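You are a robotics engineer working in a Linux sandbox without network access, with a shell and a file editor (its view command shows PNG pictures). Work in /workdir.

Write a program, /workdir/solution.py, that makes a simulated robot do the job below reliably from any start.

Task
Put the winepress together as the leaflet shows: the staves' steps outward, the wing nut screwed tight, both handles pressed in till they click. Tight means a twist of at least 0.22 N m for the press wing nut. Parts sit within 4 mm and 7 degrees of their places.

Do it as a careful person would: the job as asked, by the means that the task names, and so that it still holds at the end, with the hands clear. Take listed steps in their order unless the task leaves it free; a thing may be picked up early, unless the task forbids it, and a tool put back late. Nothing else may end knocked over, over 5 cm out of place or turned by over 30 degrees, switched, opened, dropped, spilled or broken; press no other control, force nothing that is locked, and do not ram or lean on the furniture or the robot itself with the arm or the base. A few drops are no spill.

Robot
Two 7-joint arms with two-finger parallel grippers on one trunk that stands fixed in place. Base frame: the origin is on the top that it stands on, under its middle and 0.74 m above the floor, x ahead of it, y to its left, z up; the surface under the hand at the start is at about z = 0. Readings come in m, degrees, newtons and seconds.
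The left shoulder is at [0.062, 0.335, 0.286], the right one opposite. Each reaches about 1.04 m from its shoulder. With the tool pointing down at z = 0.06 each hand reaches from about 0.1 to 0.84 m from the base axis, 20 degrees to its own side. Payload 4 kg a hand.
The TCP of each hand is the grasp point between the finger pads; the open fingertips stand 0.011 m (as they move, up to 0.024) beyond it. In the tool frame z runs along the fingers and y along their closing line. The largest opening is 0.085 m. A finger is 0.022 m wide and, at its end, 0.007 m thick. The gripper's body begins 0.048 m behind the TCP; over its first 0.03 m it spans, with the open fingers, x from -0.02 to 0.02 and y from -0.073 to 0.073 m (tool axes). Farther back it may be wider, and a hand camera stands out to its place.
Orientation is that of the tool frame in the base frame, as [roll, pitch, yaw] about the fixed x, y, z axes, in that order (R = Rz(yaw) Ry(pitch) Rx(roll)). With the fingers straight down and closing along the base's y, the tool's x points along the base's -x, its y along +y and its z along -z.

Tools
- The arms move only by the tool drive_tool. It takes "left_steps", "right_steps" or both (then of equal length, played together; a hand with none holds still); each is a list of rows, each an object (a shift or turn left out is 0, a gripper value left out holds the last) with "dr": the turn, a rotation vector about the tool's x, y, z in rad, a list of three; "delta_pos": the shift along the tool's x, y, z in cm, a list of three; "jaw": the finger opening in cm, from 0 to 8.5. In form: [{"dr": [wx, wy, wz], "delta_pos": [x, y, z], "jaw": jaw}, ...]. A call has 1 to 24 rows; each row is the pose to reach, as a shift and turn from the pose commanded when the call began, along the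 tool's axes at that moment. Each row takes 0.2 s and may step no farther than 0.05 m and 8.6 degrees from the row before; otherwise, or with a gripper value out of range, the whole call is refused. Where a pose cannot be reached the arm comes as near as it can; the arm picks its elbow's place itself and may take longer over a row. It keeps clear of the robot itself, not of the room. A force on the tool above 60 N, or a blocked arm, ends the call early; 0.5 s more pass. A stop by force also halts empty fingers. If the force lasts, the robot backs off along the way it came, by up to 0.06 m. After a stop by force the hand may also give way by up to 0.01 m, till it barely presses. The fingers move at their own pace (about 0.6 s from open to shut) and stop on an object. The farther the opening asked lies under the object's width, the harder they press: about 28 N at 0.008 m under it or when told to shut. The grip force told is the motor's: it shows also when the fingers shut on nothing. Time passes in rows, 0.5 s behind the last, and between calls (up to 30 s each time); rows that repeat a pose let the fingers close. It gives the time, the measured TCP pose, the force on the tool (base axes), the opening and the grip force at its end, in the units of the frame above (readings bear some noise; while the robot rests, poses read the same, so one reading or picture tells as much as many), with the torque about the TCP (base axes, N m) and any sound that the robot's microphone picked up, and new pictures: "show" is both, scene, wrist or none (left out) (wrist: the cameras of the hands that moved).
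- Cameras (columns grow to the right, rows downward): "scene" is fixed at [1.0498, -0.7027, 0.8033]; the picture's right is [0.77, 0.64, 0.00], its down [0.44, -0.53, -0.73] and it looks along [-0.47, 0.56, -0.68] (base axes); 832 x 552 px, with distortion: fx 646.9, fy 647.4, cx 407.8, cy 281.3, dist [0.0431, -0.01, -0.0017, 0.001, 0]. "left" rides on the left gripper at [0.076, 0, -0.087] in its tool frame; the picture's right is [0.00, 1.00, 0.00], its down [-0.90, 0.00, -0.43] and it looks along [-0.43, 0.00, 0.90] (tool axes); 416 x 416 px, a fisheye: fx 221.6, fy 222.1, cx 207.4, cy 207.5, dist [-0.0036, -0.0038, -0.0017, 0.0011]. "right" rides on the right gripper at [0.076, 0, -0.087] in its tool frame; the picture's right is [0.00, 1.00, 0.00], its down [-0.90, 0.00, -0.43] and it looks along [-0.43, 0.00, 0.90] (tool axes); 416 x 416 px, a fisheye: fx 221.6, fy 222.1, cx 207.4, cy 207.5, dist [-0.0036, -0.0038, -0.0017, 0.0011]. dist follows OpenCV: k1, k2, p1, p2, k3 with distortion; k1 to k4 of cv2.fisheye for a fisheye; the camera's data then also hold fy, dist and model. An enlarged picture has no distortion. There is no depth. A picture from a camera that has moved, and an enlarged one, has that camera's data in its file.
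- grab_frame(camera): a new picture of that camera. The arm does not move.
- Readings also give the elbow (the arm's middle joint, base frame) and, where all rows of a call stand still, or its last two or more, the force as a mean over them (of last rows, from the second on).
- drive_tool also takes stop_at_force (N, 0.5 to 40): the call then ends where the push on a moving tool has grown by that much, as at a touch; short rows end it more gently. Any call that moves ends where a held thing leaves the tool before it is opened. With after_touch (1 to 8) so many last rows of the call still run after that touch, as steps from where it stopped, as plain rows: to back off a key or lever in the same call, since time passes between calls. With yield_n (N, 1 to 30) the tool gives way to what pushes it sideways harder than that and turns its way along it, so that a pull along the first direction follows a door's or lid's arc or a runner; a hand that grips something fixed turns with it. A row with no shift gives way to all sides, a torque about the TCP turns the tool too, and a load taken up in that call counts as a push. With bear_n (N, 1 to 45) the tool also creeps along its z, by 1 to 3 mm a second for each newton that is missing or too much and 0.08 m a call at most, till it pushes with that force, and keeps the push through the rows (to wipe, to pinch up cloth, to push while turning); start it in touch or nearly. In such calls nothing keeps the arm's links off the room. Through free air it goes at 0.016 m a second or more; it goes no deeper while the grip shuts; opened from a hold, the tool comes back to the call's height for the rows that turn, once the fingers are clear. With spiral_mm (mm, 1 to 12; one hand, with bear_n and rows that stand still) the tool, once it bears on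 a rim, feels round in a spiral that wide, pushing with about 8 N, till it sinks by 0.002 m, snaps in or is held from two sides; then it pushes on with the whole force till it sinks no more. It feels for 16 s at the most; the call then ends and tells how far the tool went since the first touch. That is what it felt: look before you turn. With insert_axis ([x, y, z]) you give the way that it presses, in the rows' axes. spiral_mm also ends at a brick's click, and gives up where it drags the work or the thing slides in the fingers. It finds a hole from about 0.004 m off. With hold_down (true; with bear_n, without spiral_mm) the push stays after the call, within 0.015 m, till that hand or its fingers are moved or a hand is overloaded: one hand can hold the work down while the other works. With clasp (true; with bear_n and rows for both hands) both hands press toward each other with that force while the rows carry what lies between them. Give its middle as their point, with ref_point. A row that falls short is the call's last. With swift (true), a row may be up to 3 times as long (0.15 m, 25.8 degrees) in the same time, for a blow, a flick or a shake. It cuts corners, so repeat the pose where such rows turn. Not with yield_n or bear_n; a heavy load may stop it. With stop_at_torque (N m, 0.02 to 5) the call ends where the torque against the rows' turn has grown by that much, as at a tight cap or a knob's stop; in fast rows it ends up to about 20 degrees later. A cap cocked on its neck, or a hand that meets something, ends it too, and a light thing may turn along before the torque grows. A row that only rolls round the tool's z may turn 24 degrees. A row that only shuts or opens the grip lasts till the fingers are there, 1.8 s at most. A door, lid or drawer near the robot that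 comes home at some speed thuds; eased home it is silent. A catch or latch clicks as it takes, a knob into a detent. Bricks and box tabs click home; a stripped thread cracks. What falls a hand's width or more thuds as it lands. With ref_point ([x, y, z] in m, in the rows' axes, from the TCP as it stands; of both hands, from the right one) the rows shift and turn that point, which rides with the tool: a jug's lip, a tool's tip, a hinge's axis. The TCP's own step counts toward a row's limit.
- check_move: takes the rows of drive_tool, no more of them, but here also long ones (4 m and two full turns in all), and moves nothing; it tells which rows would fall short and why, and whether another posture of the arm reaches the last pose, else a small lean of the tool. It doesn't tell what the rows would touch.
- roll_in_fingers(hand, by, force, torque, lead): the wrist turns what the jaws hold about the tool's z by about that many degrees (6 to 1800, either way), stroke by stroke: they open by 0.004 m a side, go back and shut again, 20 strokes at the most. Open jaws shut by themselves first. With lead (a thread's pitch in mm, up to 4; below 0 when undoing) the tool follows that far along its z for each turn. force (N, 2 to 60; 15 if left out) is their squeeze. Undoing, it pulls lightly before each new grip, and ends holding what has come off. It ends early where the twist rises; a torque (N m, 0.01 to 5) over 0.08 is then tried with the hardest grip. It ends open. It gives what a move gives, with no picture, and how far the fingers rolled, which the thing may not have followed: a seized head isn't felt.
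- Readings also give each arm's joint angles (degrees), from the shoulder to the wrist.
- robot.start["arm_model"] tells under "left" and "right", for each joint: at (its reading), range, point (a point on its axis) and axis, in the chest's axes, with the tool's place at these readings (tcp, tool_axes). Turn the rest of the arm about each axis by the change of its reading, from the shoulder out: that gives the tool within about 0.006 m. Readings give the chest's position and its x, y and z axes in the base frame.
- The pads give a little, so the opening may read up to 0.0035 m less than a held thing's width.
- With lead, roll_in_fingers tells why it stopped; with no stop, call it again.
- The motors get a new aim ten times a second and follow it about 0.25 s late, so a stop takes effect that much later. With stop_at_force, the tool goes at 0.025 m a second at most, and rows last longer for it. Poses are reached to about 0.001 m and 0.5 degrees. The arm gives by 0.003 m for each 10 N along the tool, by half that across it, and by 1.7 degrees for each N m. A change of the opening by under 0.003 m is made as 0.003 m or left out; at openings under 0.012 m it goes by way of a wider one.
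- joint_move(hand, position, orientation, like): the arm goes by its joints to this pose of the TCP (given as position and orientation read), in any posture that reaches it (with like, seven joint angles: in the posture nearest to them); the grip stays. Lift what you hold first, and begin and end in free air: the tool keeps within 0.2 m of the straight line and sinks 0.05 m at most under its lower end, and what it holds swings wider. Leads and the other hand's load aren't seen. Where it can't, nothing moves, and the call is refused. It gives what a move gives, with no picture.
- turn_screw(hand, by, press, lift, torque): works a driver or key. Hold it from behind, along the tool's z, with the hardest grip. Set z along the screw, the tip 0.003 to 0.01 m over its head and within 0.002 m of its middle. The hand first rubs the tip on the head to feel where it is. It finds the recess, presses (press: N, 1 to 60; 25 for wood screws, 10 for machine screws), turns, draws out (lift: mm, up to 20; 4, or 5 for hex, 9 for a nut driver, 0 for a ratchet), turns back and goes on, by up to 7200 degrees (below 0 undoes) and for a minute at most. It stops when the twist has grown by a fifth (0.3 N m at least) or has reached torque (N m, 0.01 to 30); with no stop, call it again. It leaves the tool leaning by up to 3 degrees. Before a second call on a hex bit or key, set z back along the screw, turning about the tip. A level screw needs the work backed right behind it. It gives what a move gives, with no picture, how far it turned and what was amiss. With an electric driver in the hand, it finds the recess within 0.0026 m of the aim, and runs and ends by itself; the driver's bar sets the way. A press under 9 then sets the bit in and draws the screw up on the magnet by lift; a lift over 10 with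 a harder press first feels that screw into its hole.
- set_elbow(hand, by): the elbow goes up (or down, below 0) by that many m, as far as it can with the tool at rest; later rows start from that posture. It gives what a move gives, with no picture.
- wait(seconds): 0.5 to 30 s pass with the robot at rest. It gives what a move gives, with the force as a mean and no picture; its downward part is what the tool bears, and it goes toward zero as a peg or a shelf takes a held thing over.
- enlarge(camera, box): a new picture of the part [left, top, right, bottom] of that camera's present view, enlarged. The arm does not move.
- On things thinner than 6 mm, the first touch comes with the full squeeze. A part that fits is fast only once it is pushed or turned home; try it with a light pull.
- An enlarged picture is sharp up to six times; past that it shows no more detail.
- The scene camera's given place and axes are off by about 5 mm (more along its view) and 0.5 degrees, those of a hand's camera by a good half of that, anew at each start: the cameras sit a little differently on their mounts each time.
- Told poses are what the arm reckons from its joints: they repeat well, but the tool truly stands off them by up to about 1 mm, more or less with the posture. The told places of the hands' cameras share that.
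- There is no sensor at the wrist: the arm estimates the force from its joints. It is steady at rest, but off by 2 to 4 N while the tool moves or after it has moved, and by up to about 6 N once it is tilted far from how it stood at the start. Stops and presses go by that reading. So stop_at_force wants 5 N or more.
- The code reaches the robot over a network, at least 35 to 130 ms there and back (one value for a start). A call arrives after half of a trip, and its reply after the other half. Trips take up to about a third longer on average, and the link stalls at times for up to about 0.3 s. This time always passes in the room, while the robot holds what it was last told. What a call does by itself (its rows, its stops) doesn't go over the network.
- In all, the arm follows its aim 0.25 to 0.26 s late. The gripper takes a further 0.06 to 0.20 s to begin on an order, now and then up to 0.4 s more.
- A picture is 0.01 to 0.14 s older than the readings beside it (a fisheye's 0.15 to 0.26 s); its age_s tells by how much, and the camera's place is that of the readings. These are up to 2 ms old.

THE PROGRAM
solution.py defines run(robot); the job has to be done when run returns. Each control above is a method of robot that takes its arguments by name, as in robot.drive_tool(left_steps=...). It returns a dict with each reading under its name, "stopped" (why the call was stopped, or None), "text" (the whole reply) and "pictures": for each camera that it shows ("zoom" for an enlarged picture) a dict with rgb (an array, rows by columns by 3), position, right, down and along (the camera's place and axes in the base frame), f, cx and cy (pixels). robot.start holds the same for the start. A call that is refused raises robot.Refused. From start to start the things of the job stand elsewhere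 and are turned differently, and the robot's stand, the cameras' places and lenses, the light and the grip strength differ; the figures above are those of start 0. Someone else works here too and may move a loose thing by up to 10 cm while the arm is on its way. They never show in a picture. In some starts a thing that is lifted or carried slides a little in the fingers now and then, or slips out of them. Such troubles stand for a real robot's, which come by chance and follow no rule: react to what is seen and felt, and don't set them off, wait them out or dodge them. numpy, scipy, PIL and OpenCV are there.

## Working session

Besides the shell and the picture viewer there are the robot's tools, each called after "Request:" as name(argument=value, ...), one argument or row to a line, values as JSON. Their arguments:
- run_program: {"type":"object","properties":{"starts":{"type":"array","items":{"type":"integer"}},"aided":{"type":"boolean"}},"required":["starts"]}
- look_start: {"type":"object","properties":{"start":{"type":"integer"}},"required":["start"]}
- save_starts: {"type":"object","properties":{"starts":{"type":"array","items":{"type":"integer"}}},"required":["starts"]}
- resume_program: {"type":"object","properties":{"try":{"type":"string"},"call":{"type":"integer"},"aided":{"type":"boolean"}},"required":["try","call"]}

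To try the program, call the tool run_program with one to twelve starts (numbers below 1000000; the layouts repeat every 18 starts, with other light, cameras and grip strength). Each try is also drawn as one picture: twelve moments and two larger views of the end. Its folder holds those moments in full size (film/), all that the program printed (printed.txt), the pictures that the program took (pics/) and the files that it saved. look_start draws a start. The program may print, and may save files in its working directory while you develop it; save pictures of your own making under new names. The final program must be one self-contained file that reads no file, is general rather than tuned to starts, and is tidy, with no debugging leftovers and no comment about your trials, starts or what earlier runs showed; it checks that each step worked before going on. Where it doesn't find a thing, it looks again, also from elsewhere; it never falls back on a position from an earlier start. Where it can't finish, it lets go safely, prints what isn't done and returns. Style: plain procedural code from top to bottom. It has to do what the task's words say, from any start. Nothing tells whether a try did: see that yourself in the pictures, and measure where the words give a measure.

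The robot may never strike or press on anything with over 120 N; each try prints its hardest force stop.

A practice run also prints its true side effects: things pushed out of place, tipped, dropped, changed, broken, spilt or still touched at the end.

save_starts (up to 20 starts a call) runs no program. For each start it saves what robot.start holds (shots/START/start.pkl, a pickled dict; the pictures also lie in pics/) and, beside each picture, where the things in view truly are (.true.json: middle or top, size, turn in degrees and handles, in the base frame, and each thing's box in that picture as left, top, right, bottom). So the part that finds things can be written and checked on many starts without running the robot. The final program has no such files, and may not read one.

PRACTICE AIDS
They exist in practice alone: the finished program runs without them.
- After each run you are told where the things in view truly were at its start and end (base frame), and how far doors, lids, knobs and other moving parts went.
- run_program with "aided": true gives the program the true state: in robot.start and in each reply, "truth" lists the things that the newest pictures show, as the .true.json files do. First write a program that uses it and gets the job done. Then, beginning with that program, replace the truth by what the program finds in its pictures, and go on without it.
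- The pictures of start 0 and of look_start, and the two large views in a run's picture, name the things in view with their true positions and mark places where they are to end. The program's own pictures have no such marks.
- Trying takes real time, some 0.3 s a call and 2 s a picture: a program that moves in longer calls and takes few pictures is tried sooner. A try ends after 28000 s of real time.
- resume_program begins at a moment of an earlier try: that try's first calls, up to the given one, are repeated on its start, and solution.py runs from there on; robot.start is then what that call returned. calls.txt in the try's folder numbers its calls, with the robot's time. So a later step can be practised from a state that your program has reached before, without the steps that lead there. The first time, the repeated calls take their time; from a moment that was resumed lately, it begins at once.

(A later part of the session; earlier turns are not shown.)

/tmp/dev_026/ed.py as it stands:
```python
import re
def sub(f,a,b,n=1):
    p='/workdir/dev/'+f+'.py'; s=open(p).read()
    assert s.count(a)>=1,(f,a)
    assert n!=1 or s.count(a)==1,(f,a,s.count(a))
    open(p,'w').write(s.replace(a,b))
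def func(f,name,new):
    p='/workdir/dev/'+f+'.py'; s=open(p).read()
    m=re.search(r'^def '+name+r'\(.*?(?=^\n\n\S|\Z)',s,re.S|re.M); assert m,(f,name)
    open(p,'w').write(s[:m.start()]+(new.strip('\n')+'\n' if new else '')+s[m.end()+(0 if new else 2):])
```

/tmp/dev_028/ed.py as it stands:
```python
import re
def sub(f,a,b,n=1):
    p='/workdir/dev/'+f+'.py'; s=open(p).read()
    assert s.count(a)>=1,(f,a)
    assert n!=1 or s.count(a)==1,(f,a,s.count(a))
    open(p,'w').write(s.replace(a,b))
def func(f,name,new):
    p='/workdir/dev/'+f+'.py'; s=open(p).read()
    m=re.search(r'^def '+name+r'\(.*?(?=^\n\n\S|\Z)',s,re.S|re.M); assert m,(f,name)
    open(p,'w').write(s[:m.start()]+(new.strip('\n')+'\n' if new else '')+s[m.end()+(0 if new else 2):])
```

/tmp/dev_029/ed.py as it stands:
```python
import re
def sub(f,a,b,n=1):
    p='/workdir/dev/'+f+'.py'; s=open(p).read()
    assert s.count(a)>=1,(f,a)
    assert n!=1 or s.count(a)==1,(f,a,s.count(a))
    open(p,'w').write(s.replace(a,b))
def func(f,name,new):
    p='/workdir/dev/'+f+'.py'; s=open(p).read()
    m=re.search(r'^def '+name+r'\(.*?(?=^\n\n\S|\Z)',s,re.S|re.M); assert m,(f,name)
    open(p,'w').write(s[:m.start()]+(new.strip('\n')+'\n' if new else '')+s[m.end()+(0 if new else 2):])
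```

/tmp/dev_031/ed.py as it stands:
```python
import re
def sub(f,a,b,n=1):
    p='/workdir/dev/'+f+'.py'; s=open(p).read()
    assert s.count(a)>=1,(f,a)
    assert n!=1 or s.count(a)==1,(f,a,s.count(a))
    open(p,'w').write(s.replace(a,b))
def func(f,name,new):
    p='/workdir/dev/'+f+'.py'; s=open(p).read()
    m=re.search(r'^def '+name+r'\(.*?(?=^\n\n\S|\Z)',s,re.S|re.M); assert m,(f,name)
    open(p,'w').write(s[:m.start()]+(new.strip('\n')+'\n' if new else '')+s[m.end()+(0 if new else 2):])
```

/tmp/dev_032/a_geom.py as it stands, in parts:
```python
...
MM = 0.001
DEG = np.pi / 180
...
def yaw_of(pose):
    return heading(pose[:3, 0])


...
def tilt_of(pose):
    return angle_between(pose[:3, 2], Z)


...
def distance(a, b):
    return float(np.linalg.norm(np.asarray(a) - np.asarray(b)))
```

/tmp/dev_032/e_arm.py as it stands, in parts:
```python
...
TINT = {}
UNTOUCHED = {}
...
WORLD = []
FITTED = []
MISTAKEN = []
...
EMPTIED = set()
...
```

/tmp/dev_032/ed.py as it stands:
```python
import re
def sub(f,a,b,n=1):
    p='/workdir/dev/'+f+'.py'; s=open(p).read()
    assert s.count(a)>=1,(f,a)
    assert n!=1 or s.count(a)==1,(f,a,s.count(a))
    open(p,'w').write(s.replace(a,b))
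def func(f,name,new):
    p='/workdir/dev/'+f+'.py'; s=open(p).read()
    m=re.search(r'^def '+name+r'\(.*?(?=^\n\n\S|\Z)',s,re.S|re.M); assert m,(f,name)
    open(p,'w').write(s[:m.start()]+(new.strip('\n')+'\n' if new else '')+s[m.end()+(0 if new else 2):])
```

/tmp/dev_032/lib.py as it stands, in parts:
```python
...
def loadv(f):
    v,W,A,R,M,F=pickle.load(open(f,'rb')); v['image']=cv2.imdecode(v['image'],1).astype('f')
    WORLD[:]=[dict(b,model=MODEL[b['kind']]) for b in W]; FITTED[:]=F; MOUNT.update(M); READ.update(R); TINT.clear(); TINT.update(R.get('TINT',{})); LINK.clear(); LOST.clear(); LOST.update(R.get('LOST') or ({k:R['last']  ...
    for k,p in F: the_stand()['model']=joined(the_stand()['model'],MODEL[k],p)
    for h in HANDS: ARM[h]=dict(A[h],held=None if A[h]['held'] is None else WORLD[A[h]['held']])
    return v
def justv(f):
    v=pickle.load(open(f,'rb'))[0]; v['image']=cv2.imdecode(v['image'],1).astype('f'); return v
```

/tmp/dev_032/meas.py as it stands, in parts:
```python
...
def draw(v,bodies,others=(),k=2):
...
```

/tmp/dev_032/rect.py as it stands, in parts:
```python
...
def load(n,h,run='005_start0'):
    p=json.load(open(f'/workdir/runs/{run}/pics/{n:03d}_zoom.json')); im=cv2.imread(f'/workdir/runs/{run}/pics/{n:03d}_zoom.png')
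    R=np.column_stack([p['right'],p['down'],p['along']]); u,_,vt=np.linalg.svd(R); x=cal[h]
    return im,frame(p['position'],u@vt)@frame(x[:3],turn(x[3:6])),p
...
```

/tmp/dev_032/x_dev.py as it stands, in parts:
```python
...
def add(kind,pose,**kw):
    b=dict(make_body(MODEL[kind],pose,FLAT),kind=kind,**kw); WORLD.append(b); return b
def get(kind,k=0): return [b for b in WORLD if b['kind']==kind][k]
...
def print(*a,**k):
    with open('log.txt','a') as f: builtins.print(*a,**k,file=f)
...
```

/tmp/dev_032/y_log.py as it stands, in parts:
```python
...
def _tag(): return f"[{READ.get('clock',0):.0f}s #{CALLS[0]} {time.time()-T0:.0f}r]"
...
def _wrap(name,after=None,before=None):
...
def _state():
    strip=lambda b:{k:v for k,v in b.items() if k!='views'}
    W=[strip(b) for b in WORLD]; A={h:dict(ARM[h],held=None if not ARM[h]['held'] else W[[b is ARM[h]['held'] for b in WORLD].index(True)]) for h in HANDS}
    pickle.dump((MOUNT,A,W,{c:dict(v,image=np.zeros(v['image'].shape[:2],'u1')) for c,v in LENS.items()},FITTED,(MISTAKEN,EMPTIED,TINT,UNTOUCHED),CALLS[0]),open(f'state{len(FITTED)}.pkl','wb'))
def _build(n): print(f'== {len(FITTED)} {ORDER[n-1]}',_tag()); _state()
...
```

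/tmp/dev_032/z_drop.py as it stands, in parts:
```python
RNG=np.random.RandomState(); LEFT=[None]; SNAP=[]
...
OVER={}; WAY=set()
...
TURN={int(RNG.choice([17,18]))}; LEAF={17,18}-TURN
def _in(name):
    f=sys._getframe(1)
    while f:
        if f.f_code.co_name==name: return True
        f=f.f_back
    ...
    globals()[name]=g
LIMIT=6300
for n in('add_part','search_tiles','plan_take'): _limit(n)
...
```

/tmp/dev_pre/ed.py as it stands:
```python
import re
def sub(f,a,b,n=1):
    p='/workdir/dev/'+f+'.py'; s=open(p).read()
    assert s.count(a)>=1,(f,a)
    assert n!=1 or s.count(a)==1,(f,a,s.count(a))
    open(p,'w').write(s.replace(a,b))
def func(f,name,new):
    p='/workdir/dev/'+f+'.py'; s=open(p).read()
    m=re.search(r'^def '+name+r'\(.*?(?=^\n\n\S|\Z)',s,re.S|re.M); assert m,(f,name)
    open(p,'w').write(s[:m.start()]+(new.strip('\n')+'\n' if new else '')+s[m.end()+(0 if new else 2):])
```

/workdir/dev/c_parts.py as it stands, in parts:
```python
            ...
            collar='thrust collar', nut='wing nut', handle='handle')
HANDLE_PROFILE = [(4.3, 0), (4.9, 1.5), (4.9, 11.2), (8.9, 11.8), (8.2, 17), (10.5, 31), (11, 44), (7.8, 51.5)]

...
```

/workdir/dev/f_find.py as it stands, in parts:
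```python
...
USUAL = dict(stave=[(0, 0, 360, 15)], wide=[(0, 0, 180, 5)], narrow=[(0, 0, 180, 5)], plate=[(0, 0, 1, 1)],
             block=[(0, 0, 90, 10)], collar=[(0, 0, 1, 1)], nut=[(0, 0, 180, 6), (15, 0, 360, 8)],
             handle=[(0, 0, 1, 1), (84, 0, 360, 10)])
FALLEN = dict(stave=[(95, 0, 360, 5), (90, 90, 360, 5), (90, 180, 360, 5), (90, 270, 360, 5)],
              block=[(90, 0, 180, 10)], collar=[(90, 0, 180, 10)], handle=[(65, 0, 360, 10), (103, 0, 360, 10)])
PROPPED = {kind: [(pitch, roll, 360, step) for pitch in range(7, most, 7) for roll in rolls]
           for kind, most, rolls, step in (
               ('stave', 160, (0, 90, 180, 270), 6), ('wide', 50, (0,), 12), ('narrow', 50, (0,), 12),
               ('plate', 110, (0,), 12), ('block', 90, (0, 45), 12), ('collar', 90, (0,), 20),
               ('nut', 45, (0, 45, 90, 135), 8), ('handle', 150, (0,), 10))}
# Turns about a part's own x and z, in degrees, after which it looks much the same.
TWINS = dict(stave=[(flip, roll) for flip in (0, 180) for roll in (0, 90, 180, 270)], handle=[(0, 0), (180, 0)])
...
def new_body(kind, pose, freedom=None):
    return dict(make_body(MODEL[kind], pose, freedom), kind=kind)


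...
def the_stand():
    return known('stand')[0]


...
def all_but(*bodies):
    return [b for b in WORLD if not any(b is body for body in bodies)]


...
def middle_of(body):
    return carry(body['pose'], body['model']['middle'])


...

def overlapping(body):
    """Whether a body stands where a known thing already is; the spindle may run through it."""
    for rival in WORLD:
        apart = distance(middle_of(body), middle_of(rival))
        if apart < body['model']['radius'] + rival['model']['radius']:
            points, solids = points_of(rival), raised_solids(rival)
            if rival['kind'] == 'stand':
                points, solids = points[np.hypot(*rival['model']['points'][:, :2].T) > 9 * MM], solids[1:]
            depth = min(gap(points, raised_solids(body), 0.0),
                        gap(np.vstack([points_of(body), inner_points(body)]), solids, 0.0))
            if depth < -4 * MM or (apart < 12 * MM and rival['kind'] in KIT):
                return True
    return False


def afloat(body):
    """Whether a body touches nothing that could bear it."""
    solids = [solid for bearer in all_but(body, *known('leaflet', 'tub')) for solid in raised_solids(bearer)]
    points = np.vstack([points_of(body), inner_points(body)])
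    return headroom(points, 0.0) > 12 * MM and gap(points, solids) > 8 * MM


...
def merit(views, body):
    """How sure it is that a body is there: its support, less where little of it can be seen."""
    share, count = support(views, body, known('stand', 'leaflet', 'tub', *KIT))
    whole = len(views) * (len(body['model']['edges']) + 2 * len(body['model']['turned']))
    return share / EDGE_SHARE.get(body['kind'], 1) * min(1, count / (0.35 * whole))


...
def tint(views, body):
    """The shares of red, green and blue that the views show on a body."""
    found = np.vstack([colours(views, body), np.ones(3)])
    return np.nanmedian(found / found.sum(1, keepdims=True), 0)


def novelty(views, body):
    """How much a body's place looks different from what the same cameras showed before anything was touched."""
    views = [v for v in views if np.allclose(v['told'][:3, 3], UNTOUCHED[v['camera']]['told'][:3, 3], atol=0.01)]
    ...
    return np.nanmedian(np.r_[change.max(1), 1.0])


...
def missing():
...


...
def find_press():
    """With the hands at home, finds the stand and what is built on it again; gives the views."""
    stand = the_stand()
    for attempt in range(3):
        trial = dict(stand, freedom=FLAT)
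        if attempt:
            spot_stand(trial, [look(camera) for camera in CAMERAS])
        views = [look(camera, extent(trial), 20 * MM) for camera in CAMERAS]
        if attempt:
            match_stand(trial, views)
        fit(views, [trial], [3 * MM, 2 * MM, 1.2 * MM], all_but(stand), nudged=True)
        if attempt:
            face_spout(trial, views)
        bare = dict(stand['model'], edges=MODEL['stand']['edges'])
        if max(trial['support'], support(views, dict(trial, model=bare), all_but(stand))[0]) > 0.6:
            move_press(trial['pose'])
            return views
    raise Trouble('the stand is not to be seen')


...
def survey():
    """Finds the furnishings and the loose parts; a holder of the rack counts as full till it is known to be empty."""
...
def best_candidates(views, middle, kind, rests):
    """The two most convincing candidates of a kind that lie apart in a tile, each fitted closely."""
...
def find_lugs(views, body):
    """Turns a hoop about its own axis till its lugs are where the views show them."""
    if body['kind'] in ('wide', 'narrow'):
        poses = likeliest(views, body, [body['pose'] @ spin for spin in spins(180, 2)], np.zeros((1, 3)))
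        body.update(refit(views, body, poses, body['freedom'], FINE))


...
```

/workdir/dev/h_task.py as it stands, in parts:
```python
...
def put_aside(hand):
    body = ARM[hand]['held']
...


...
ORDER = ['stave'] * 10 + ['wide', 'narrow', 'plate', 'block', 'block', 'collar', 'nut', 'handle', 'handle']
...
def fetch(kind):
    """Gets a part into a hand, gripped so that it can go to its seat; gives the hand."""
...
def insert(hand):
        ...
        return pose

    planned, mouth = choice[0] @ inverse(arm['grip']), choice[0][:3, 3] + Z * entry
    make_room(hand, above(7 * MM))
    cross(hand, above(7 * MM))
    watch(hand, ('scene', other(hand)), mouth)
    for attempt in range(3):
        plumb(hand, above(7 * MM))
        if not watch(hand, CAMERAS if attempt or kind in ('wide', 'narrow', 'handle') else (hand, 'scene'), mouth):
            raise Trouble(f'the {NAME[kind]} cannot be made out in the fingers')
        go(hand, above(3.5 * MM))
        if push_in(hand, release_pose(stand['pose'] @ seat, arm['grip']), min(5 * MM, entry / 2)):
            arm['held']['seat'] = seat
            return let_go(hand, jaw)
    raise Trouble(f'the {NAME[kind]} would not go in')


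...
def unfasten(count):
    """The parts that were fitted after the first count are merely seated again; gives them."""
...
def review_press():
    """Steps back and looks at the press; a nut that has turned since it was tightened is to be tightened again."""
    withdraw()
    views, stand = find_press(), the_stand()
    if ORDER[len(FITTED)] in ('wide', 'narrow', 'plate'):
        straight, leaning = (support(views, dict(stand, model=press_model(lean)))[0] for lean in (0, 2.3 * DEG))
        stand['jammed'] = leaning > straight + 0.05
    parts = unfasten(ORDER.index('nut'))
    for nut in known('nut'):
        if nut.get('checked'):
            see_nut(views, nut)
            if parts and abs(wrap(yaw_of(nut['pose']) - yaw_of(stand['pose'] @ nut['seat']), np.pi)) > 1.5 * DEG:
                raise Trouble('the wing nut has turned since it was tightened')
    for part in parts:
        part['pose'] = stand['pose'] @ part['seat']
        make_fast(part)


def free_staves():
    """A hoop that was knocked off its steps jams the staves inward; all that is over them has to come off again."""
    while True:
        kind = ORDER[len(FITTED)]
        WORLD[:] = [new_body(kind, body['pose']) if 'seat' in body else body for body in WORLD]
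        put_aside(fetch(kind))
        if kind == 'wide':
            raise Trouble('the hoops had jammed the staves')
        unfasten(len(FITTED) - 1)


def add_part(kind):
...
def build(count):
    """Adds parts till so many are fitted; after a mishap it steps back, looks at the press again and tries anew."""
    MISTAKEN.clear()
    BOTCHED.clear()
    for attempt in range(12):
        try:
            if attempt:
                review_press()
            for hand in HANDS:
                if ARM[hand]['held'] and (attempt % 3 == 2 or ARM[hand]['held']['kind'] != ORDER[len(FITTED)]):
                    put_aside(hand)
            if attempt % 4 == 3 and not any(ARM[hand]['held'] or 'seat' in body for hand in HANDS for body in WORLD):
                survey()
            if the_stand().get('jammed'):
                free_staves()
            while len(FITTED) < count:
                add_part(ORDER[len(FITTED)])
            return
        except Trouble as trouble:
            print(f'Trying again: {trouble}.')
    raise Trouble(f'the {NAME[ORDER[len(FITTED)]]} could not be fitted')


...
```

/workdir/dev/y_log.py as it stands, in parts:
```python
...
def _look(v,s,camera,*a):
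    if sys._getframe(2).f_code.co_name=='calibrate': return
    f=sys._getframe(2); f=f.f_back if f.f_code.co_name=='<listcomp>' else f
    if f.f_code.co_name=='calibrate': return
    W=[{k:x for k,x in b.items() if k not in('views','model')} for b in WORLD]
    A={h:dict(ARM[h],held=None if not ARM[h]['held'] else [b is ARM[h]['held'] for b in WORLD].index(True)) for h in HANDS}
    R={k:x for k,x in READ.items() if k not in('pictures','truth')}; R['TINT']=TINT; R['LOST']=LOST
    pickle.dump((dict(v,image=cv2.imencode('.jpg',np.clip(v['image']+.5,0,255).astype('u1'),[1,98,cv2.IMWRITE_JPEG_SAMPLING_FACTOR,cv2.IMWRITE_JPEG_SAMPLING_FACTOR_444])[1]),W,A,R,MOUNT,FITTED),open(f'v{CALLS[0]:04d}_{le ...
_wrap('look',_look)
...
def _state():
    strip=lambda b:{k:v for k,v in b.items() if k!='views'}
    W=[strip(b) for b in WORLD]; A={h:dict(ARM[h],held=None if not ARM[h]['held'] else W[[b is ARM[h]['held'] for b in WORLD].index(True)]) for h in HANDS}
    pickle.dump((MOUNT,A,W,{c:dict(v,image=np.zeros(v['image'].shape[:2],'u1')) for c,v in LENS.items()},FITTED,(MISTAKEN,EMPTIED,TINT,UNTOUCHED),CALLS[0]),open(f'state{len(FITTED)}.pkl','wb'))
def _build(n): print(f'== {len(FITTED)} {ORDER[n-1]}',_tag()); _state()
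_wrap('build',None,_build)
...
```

```bash
cd /workdir; cat > /tmp/e.py <<'E'
exec(open('/workdir/dev/ed.py').read())
sub('f_find',"all_but(stand))[0]) > 0.6:","all_but(stand))[0]) > 0.56:")
func('h_task','free_staves','''def free_staves():
    """Takes the hoops off again if one was knocked off its steps and jams the staves inward."""
    stand = the_stand()
    while stand.get('jammed'):
        kind = ORDER[len(FITTED)]
        WORLD[:] = [new_body(kind, body['pose']) if 'seat' in body else body for body in WORLD]
        put_aside(fetch(kind))
        stand['jammed'] = kind != 'wide'
        unfasten(len(FITTED) - stand['jammed'])
''')
sub('h_task',"""            if the_stand().get('jammed'):
                free_staves()
""","""            free_staves()
""")
sub('h_task',"""        stand['jammed'] = kind != 'wide'
        unfasten(len(FITTED) - stand['jammed'])
""","""        if kind == 'wide':
            stand['jammed'] = False
        else:
            unfasten(len(FITTED) - 1)
""")
s=open('/workdir/dev/z_drop.py').read()
a=s.index('EARLY='); b=s.index('def _in(')
s=s[:a]+'''OVER={}; WAY={int(k) for k in RNG.permutation(9)[:1]}
OVER[int(RNG.choice([10,10,11,11]))]=RNG.uniform(0,.015)
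if RNG.rand()<.5: OVER[12]=RNG.uniform(0,.04)
WAY.add(int(RNG.choice([12,13,14,15,16,17,18])))
TURN={int(RNG.choice([17,18]))} if RNG.rand()<.4 else set(); LEAF=set()
'''+s[b:].replace('LIMIT=6300','LIMIT=5400')
open('/workdir/dev/z_drop.py','w').write(s)
sub('y_log',"def _build(n)","_wrap('review_press',lambda r,s:print('  review',_tag(),'JAMMED'*bool(the_stand().get('jammed'))))\n_wrap('put_aside',lambda r,s,h:print('  aside',_tag()))\ndef _build(n)")
sub('y_log',"def _build(n): print(f'== {len(FITTED)} {ORDER[n-1]}',_tag()); _state()","def _build(n): print(f'== {len(FITTED)} {ORDER[n-1]}',_tag()); _state()")
sub('y_log',"dict(v,image=cv2.imencode","dict(v,maps=None,scale=None,image=cv2.imencode")
sub('y_log',"(MISTAKEN,EMPTIED,TINT,UNTOUCHED)","(MISTAKEN,EMPTIED,TINT,{c:dict(v,maps=None,scale=None) for c,v in UNTOUCHED.items()})")
E
python3 /tmp/e.py; EXTRA=z_drop dev/mk; sed -n '/^def build/,/^def run/p' dev/h_task.py
```

```text
2507 lines
def build(count):
    """Adds parts till so many are fitted; after a mishap it steps back, looks at the press again and tries anew."""
    MISTAKEN.clear()
    BOTCHED.clear()
    for attempt in range(12):
        try:
            if attempt:
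                review_press()
            for hand in HANDS:
                if ARM[hand]['held'] and (attempt % 3 == 2 or ARM[hand]['held']['kind'] != ORDER[len(FITTED)]):
                    put_aside(hand)
            if attempt % 4 == 3 and not any(ARM[hand]['held'] or 'seat' in body for hand in HANDS for body in WORLD):
                survey()
            free_staves()
            while len(FITTED) < count:
                add_part(ORDER[len(FITTED)])
            return
        except Trouble as trouble:
            print(f'Trying again: {trouble}.')
    raise Trouble(f'the {NAME[ORDER[len(FITTED)]]} could not be fitted')


def run(robot):
```

```bash
cd /workdir/runs; cat > /tmp/t.py <<'E'
exec(open('/workdir/dev/lib.py').read())
import glob
def show_world(): print('   ',' '.join(f"{b['kind']}({b['pose'][0,3]*1000:.0f},{b['pose'][1,3]*1000:.0f},{b['pose'][2,3]*1000:.0f};{yaw_of(b['pose'])/DEG:.0f},{tilt_of(b['pose'])/DEG:.0f}|{b.get('merit',b.get('support',0)):.2f})" for b in WORLD if b['kind']!='stave' or 'merit' in b),missing())
withdraw=lambda:None
for d in sys.argv[1:]:
    fs=sorted(glob.glob(d+'/v00[0-4]*_0_*.pkl')); fs=[f for f in fs if 'dictcomp' in f or 'survey' in f or 'tile_views' in f]
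    loadv(fs[0]); UNTOUCHED.clear(); it=iter(fs); look=lambda *a:justv(next(it))
    t=time.time(); survey(); print(d,round(time.time()-t)); show_world()
    print('   ',[l for l in open(d+'/log.txt') if l.startswith('world')][0].split('] ',1)[1].strip())
E
(python3 /tmp/t.py 032_start0 032_start3 032_start5 > /tmp/o1 2>&1 &  python3 /tmp/t.py 032_start8 031_start23 031_start19 > /tmp/o2 2>&1; wait); cat /tmp/o1 /tmp/o2
```

```text
032_start0 22
    stand(532,-80,-0;-119,0|0.98) mat(570,233,0;-3,0|0.82) rack(560,-354,-0;-0,0|0.56) leaflet(374,-29,-0;1,0|0.74) tub(367,-628,-0;0,0|0.98) plate(459,-470,8;-10,0|1.32) collar(417,-289,9;0,1|1.30) block(515,-256,7;-0,0|1.19) nut(679,371,9;134,1|1.19) block(486,-382,6;16,2|1.12) narrow(488,291,9;-93,0|1.05) wide(651,173,8;87,0|1.05) handle(542,182,15;180,82|0.92) handle(427,159,16;19,84|0.89) {}
    stand(532,-80,-0;-119,0|0.98) mat(570,233,0;-3,0|0.81) rack(560,-354,-0;-0,0|0.58) leaflet(374,-29,-0;1,0|0.74) tub(367,-628,-0;0,0|0.98) plate(459,-470,8;-10,0|1.31) collar(417,-289,9;0,1|1.30) nut(679,371,9;134,1|1.21) block(515,-256,7;-0,0|1.19) block(487,-382,6;16,2|1.16) wide(651,173,8;-93,0|1.04) narrow(488,291,8;-93,0|1.04) handle(542,182,16;180,82|0.91) handle(427,159,16;16,84|0.91) {}
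032_start3 21
    stand(434,7,-0;87,0|0.98) mat(512,279,0;1,0|0.78) rack(509,-306,0;-0,0|0.52) leaflet(311,17,-0;-4,0|0.74) tub(319,-581,0;0,0|0.92) plate(433,-409,8;-0,0|1.25) collar(314,-270,0;-0,1|1.25) nut(645,419,8;106,0|1.21) block(465,-209,9;-1,1|1.14) wide(597,225,8;91,0|1.08) handle(420,231,16;-101,84|1.07) block(508,-297,8;74,2|1.06) handle(426,203,17;-5,85|1.06) narrow(425,332,9;91,0|1.04) {}
    stand(434,7,-0;87,0|0.98) mat(512,279,0;1,0|0.79) rack(509,-306,0;-0,0|0.51) leaflet(311,17,-0;-4,0|0.73) tub(319,-581,0;0,0|0.92) collar(314,-270,0;-0,1|1.25) nut(645,419,8;106,0|1.23) plate(433,-409,8;-0,0|1.22) block(465,-209,9;-1,1|1.17) handle(420,231,16;-102,84|1.10) wide(597,225,8;-89,0|1.08) narrow(425,332,9;91,0|1.06) block(508,-297,8;74,2|1.06) handle(426,203,17;-6,85|1.06) {}
032_start5 20
    stand(589,-25,-0;118,0|0.96) mat(514,282,0;1,0|0.78) rack(506,-308,0;0,0|0.61) leaflet(321,-74,0;0,0|0.78) tub(319,-578,0;-0,0|0.95) plate(413,-409,9;-7,0|1.28) collar(373,-292,9;0,0|1.28) block(439,-284,9;13,2|1.23) nut(558,386,9;130,4|1.17) narrow(427,334,9;-88,0|1.14) block(404,-181,8;27,2|1.11) wide(600,228,9;-89,0|1.06) handle(377,201,16;12,84|0.96) handle(444,203,16;-113,85|0.93) {}
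    stand(589,-25,-0;118,0|0.96) mat(514,282,0;1,0|0.77) rack(506,-308,0;0,0|0.61) leaflet(321,-74,0;0,0|0.78) tub(319,-578,0;-0,0|0.95) collar(373,-292,9;0,0|1.27) plate(413,-409,9;-1,0|1.27) block(439,-284,9;13,2|1.24) nut(557,386,9;130,4|1.18) block(403,-181,8;27,2|1.14) narrow(427,334,9;92,0|1.14) wide(600,228,9;91,0|1.06) handle(377,201,16;12,84|1.03) handle(444,203,16;-124,85|0.95) {}
032_start8 22
    stand(565,1,-0;11,0|0.97) mat(511,276,0;-0,0|0.76) rack(511,-304,0;0,0|0.61) leaflet(312,-25,0;3,0|0.77) tub(318,-578,0;-0,0|0.99) collar(401,-215,9;0,1|1.33) plate(426,-387,9;-1,0|1.27) nut(609,382,8;121,1|1.23) block(466,-207,8;0,1|1.19) handle(442,227,14;-146,81|1.11) wide(625,219,8;16,0|1.10) narrow(399,346,9;25,0|1.09) block(501,-283,8;73,1|1.06) handle(468,164,9;-151,91|0.74) {}
    stand(565,1,-0;11,0|0.97) mat(511,276,0;-0,0|0.75) rack(511,-304,-0;0,0|0.61) leaflet(312,-25,0;3,0|0.77) tub(318,-578,0;-0,0|0.99) collar(401,-215,9;0,1|1.33) plate(426,-387,9;-1,0|1.26) nut(609,382,8;121,1|1.25) block(466,-207,8;0,1|1.19) wide(625,219,8;16,0|1.12) narrow(399,346,9;25,0|1.10) handle(442,227,14;-147,81|1.09) block(501,-283,8;73,1|1.07) handle(469,165,15;-135,92|0.86) {}
031_start23 21
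    stand(587,-24,-0;118,0|0.95) mat(512,282,0;1,0|0.77) rack(504,-308,0;0,0|0.60) leaflet(319,-74,0;0,0|0.75) tub(317,-579,-0;-0,0|0.88) plate(411,-409,8;0,0|1.26) collar(371,-292,9;0,1|1.24) block(436,-284,8;13,3|1.21) nut(556,386,9;130,5|1.14) narrow(425,334,9;92,0|1.10) block(401,-181,7;27,2|1.10) wide(598,229,8;92,0|1.09) handle(441,204,16;-101,85|1.01) handle(372,199,9;11,87|0.79) {}
    stand(587,-24,-0;118,0|0.95) mat(512,282,0;1,0|0.77) rack(504,-307,0;0,0|0.59) leaflet(319,-74,0;0,0|0.74) tub(317,-579,-0;-0,0|0.88) plate(411,-409,9;0,0|1.27) block(436,-284,8;13,3|1.25) collar(371,-292,9;0,1|1.24) nut(556,386,9;130,5|1.16) block(401,-181,7;27,2|1.11) narrow(425,334,9;92,0|1.11) wide(598,229,8;92,0|1.07) handle(441,204,16;-100,85|1.00) handle(372,199,9;11,86|0.77) {}
031_start19 20
    stand(509,-12,-0;-89,0|0.97) mat(561,273,0;1,0|0.68) rack(560,-304,0;0,0|0.51) leaflet(362,-17,-0;3,0|0.76) tub(369,-579,0;0,0|0.93) collar(457,-278,9;-0,1|1.33) nut(702,398,7;113,0|1.28) plate(476,-387,9;-4,0|1.28) block(526,-259,10;-2,1|1.25) wide(659,243,7;-175,1|1.07) handle(471,197,16;-3,84|1.03) narrow(435,316,9;17,0|1.03) block(477,-154,6;25,12|0.97) handle(516,181,21;50,89|0.85) {}
    stand(509,-12,-0;-89,0|0.97) mat(561,273,0;1,0|0.69) rack(560,-304,0;0,0|0.52) leaflet(362,-17,-0;3,0|0.75) tub(369,-579,0;0,0|0.93) collar(457,-278,9;0,1|1.32) block(526,-259,9;-2,2|1.29) nut(702,398,7;113,0|1.29) plate(476,-387,9;-4,0|1.26) wide(659,243,8;-175,0|1.06) handle(471,197,16;-1,85|1.03) block(477,-154,6;26,12|0.98) narrow(437,313,10;20,1|0.84) handle(516,181,20;33,89|0.81) {}
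```

```bash
cd /workdir/runs; cat > /tmp/t2.py <<'E'
exec(open('/workdir/dev/lib.py').read())
import glob
ims=[]
for s,n,kind in ((1,512,'plate'),(11,434,'narrow'),(9,607,'wide'),(4,451,'plate')):
    d=f'032_start{s}'
    vs=[loadv(glob.glob(f'{d}/v{k:04d}_*')[0]) for k in (n,n+1,n+2)]
    UNTOUCHED.update(pickle.load(open(f'{d}/state3.pkl','rb'))[5][3])
    p=the_stand()['pose'][:3,3]; vs=[vs[0 if p[1]>0 else 1],vs[2]]
    if s==1: vs=[justv(f) for f in sorted(glob.glob(f'{d}/v*_12_tile_views_*'))[2:4]]
    for rests in ([USUAL,FALLEN],[USUAL,FALLEN,PROPPED]):
        t=time.time(); b=best_candidates(vs,p+.11*Z*(s!=4),kind,rests); print(s,round(time.time()-t),[((middle_of(x)-p)*1000,round(tilt_of(x['pose'])/DEG),round(merit(vs,x),2),round(float(x['score']),2)) for x in b])
    ims.append(np.vstack([cv2.resize(draw(v,b[:1],WORLD),(420,420)) for v in vs]))
cv2.imwrite('/workdir/pics/m.png',np.hstack(ims))
E
python3 /tmp/t2.py
```

```text
1 1 []
1 5 [(array([-18.61, -30.97, 149.38]), 75, 0.9, 0.22), (array([ -2.1 ,  -3.9 , 140.95]), 104, 0.73, 0.12)]
11 1 []
11 3 []
9 1 []
9 5 [(array([-1.31, -1.73, 80.89]), 9, 0.92, 0.1)]
4 1 []
4 2 []
```

View /workdir/pics/m.png

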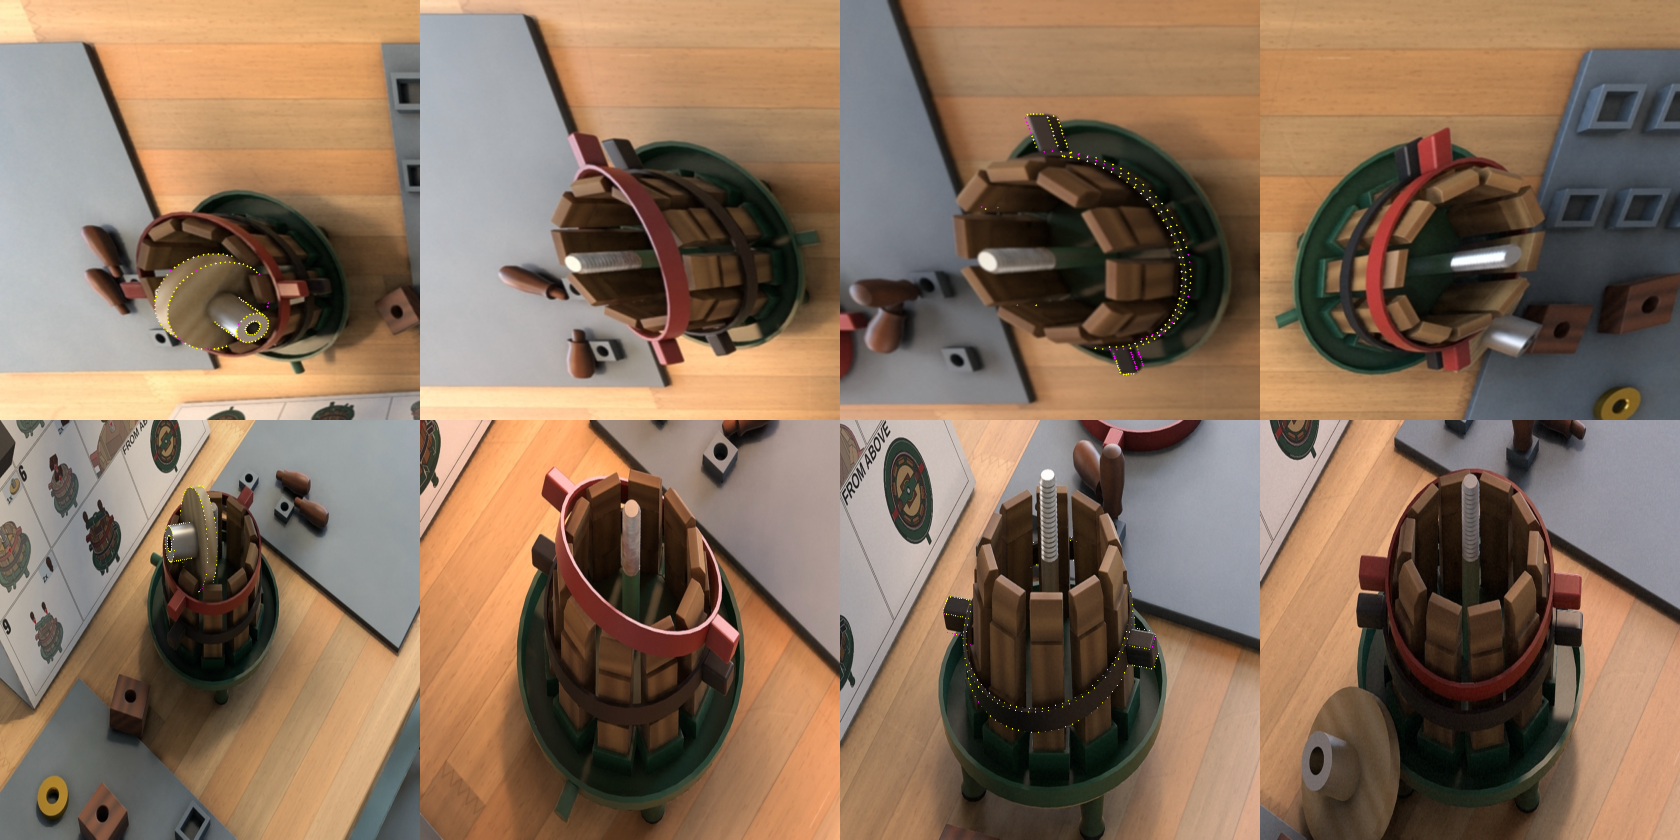

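```bash
cd /workdir/runs; cat > /tmp/t2.py <<'E'
exec(open('/workdir/dev/lib.py').read())
import glob
ims=[]
s,n,kind=11,434,'narrow'
d=f'032_start{s}'
vs=[loadv(glob.glob(f'{d}/v{k:04d}_*')[0]) for k in (n,n+1,n+2)]
UNTOUCHED.update(pickle.load(open(f'{d}/state3.pkl','rb'))[5][3])
p=the_stand()['pose'][:3,3]; vs=[vs[0 if p[1]>0 else 1],vs[2]]
pl=plausible
def plausible(views,b):
    r=pl(views,b); 
    if b['score']>.1: print(r,(middle_of(b)-p)*1000,round(tilt_of(b['pose'])/DEG),round(float(b['score']),2),b.get('support'),overlapping(b),afloat(b),round(distance(tint(views,b),TINT[kind]),2),round(novelty(views,b),2))
    return r
PROPPED['narrow']=[(a,r,360,12) for a in range(7,50,7) for r in (0,45,90,135)]
t=time.time(); b=best_candidates(vs,p+.11*Z*(s!=4),kind,[USUAL,FALLEN,PROPPED]); print(s,round(time.time()-t),[((middle_of(x)-p)*1000,round(tilt_of(x['pose'])/DEG),round(merit(vs,x),2),round(float(x['score']),2)) for x in b])
E
python3 /tmp/t2.py | tail -40
```

```text
False [ -2.    12.   116.02] 28 0.14 None True False 0.06 0.78
False [ -2.    12.   116.02] 28 0.13 None True False 0.06 0.73
False [ -2.    12.   117.29] 28 0.13 None True False 0.06 0.76
False [ -2.    12.   116.02] 28 0.12 None True False 0.06 0.72
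False [ -4.     6.   114.19] 35 0.11 None True False 0.06 0.73
False [  4.     0.   132.02] 28 0.11 None True False 0.08 0.79
True [  2.    12.   125.31] 21 0.11 None False False 0.1 0.65
False [ 30.    -6.   108.55] 49 0.11 None True False 0.14 0.72
False [ -6.     6.   114.19] 35 0.11 None True False 0.06 0.68
False [ -6.    10.   109.51] 35 0.11 None True False 0.06 0.85
False [ -4.     6.   114.19] 35 0.11 None True False 0.07 0.74
False [ 18.    -8.   156.02] 28 0.1 None True False 0.15 0.63
False [-12.     0.   111.73] 42 0.1 None True False 0.08 0.83
False [ 16.   -46.   155.46] 49 0.1 None False False 0.16 0.68
False [ 22.   -12.   165.29] 28 0.1 None True False 0.15 0.61
False [ 24.    -6.   108.55] 49 0.1 None True False 0.14 0.7
True [  1.53  12.5  121.99] 24 0.11 0.4646406642377074 False False 0.08 0.7
True [ -0.53   9.97 117.52] 29 0.11 0.9106635244716721 False False 0.06 0.81
11 11 [(array([ -0.53,   9.97, 117.52]), 29, 0.91, 0.11)]
```

```bash
cd /workdir; cat > /tmp/e.py <<'E'
exec(open('/workdir/dev/ed.py').read())
sub('f_find',"""               ('stave', 160, (0, 90, 180, 270), 6), ('wide', 50, (0,), 12), ('narrow', 50, (0,), 12),
               ('plate', 110, (0,), 12), ('block', 90, (0, 45), 12), ('collar', 90, (0,), 20),
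               ('nut', 45, (0, 45, 90, 135), 8), ('handle', 150, (0,), 10))}
""","""               ('stave', 160, (0, 90, 180, 270), 6), ('wide', 50, (0, 60, 120), 12), ('narrow', 50, (0, 60, 120), 12),
               ('plate', 110, (0,), 12), ('block', 90, (0, 45), 12), ('collar', 90, (0,), 20),
               ('nut', 45, (0, 45, 90, 135), 8), ('handle', 150, (0,), 10))}
""")
sub('f_find','''def overlapping(body):
    """Whether a body stands where a known thing already is; the spindle may run through it."""
''','''def overlapping(body):
    """Whether a body stands where a known thing already is; the spindle may run through it, and hoops fit snugly."""
    slack = 7 * MM if body['kind'] in HOOPS else 4 * MM
''')
sub('f_find',"if depth < -4 * MM or","if depth < -slack or")
sub('f_find',"""if body['kind'] in ('wide', 'narrow'):""","if body['kind'] in HOOPS:")
sub('h_task',"""CAMERAS if attempt or kind in ('wide', 'narrow', 'handle') else""","CAMERAS if attempt or kind in HOOPS + ('handle',) else")
sub('h_task',"""in ('wide', 'narrow', 'plate'):""","in HOOPS + ('plate',):")
sub('c_parts',"HANDLE_PROFILE = ","HOOPS = ('wide', 'narrow')\nHANDLE_PROFILE = ")
E
python3 /tmp/e.py; cd runs; sed -i '/^PROPPED/d' /tmp/t2.py; python3 /tmp/t2.py | tail -3; python3 /tmp/t.py 032_start0 | cut -c1-600; cd ..; EXTRA=z_drop dev/mk
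```

```text
True [ -2.33   8.38 113.32] 33 0.11 0.644783563349708 False False 0.05 0.8
True [ -0.53   9.96 117.53] 29 0.14 0.9106613635435209 False False 0.06 0.81
11 12 [(array([ -0.53,   9.96, 117.53]), 29, 0.91, 0.14)]
032_start0 18
    stand(532,-80,-0;-119,0|0.98) mat(570,233,0;-3,0|0.82) rack(560,-354,-0;-0,0|0.56) leaflet(374,-29,-0;1,0|0.74) tub(367,-628,-0;0,0|0.98) plate(459,-470,8;-10,0|1.32) collar(417,-289,9;0,1|1.30) block(515,-256,7;-0,0|1.19) nut(679,371,9;134,1|1.19) block(486,-382,6;16,2|1.12) narrow(488,291,9;-93,0|1.05) wide(651,173,8;87,0|1.05) handle(542,182,15;180,82|0.92) handle(427,159,16;19,84|0.89) {}
    stand(532,-80,-0;-119,0|0.98) mat(570,233,0;-3,0|0.81) rack(560,-354,-0;-0,0|0.58) leaflet(374,-29,-0;1,0|0.74) tub(367,-628,-0;0,0|0.98) plate(459,-470,8;-10,0|1.31) collar(417,-289,9;0,1|1.30) nut(679,371,9;134,1|1.21) block(515,-256,7;-0,0|1.19) block(487,-382,6;16,2|1.16) wide(651,173,8;-93,0|1.04) narrow(488,291,8;-93,0|1.04) handle(542,182,16;180,82|0.91) handle(427,159,16;16,84|0.91) {}
2509 lines
```

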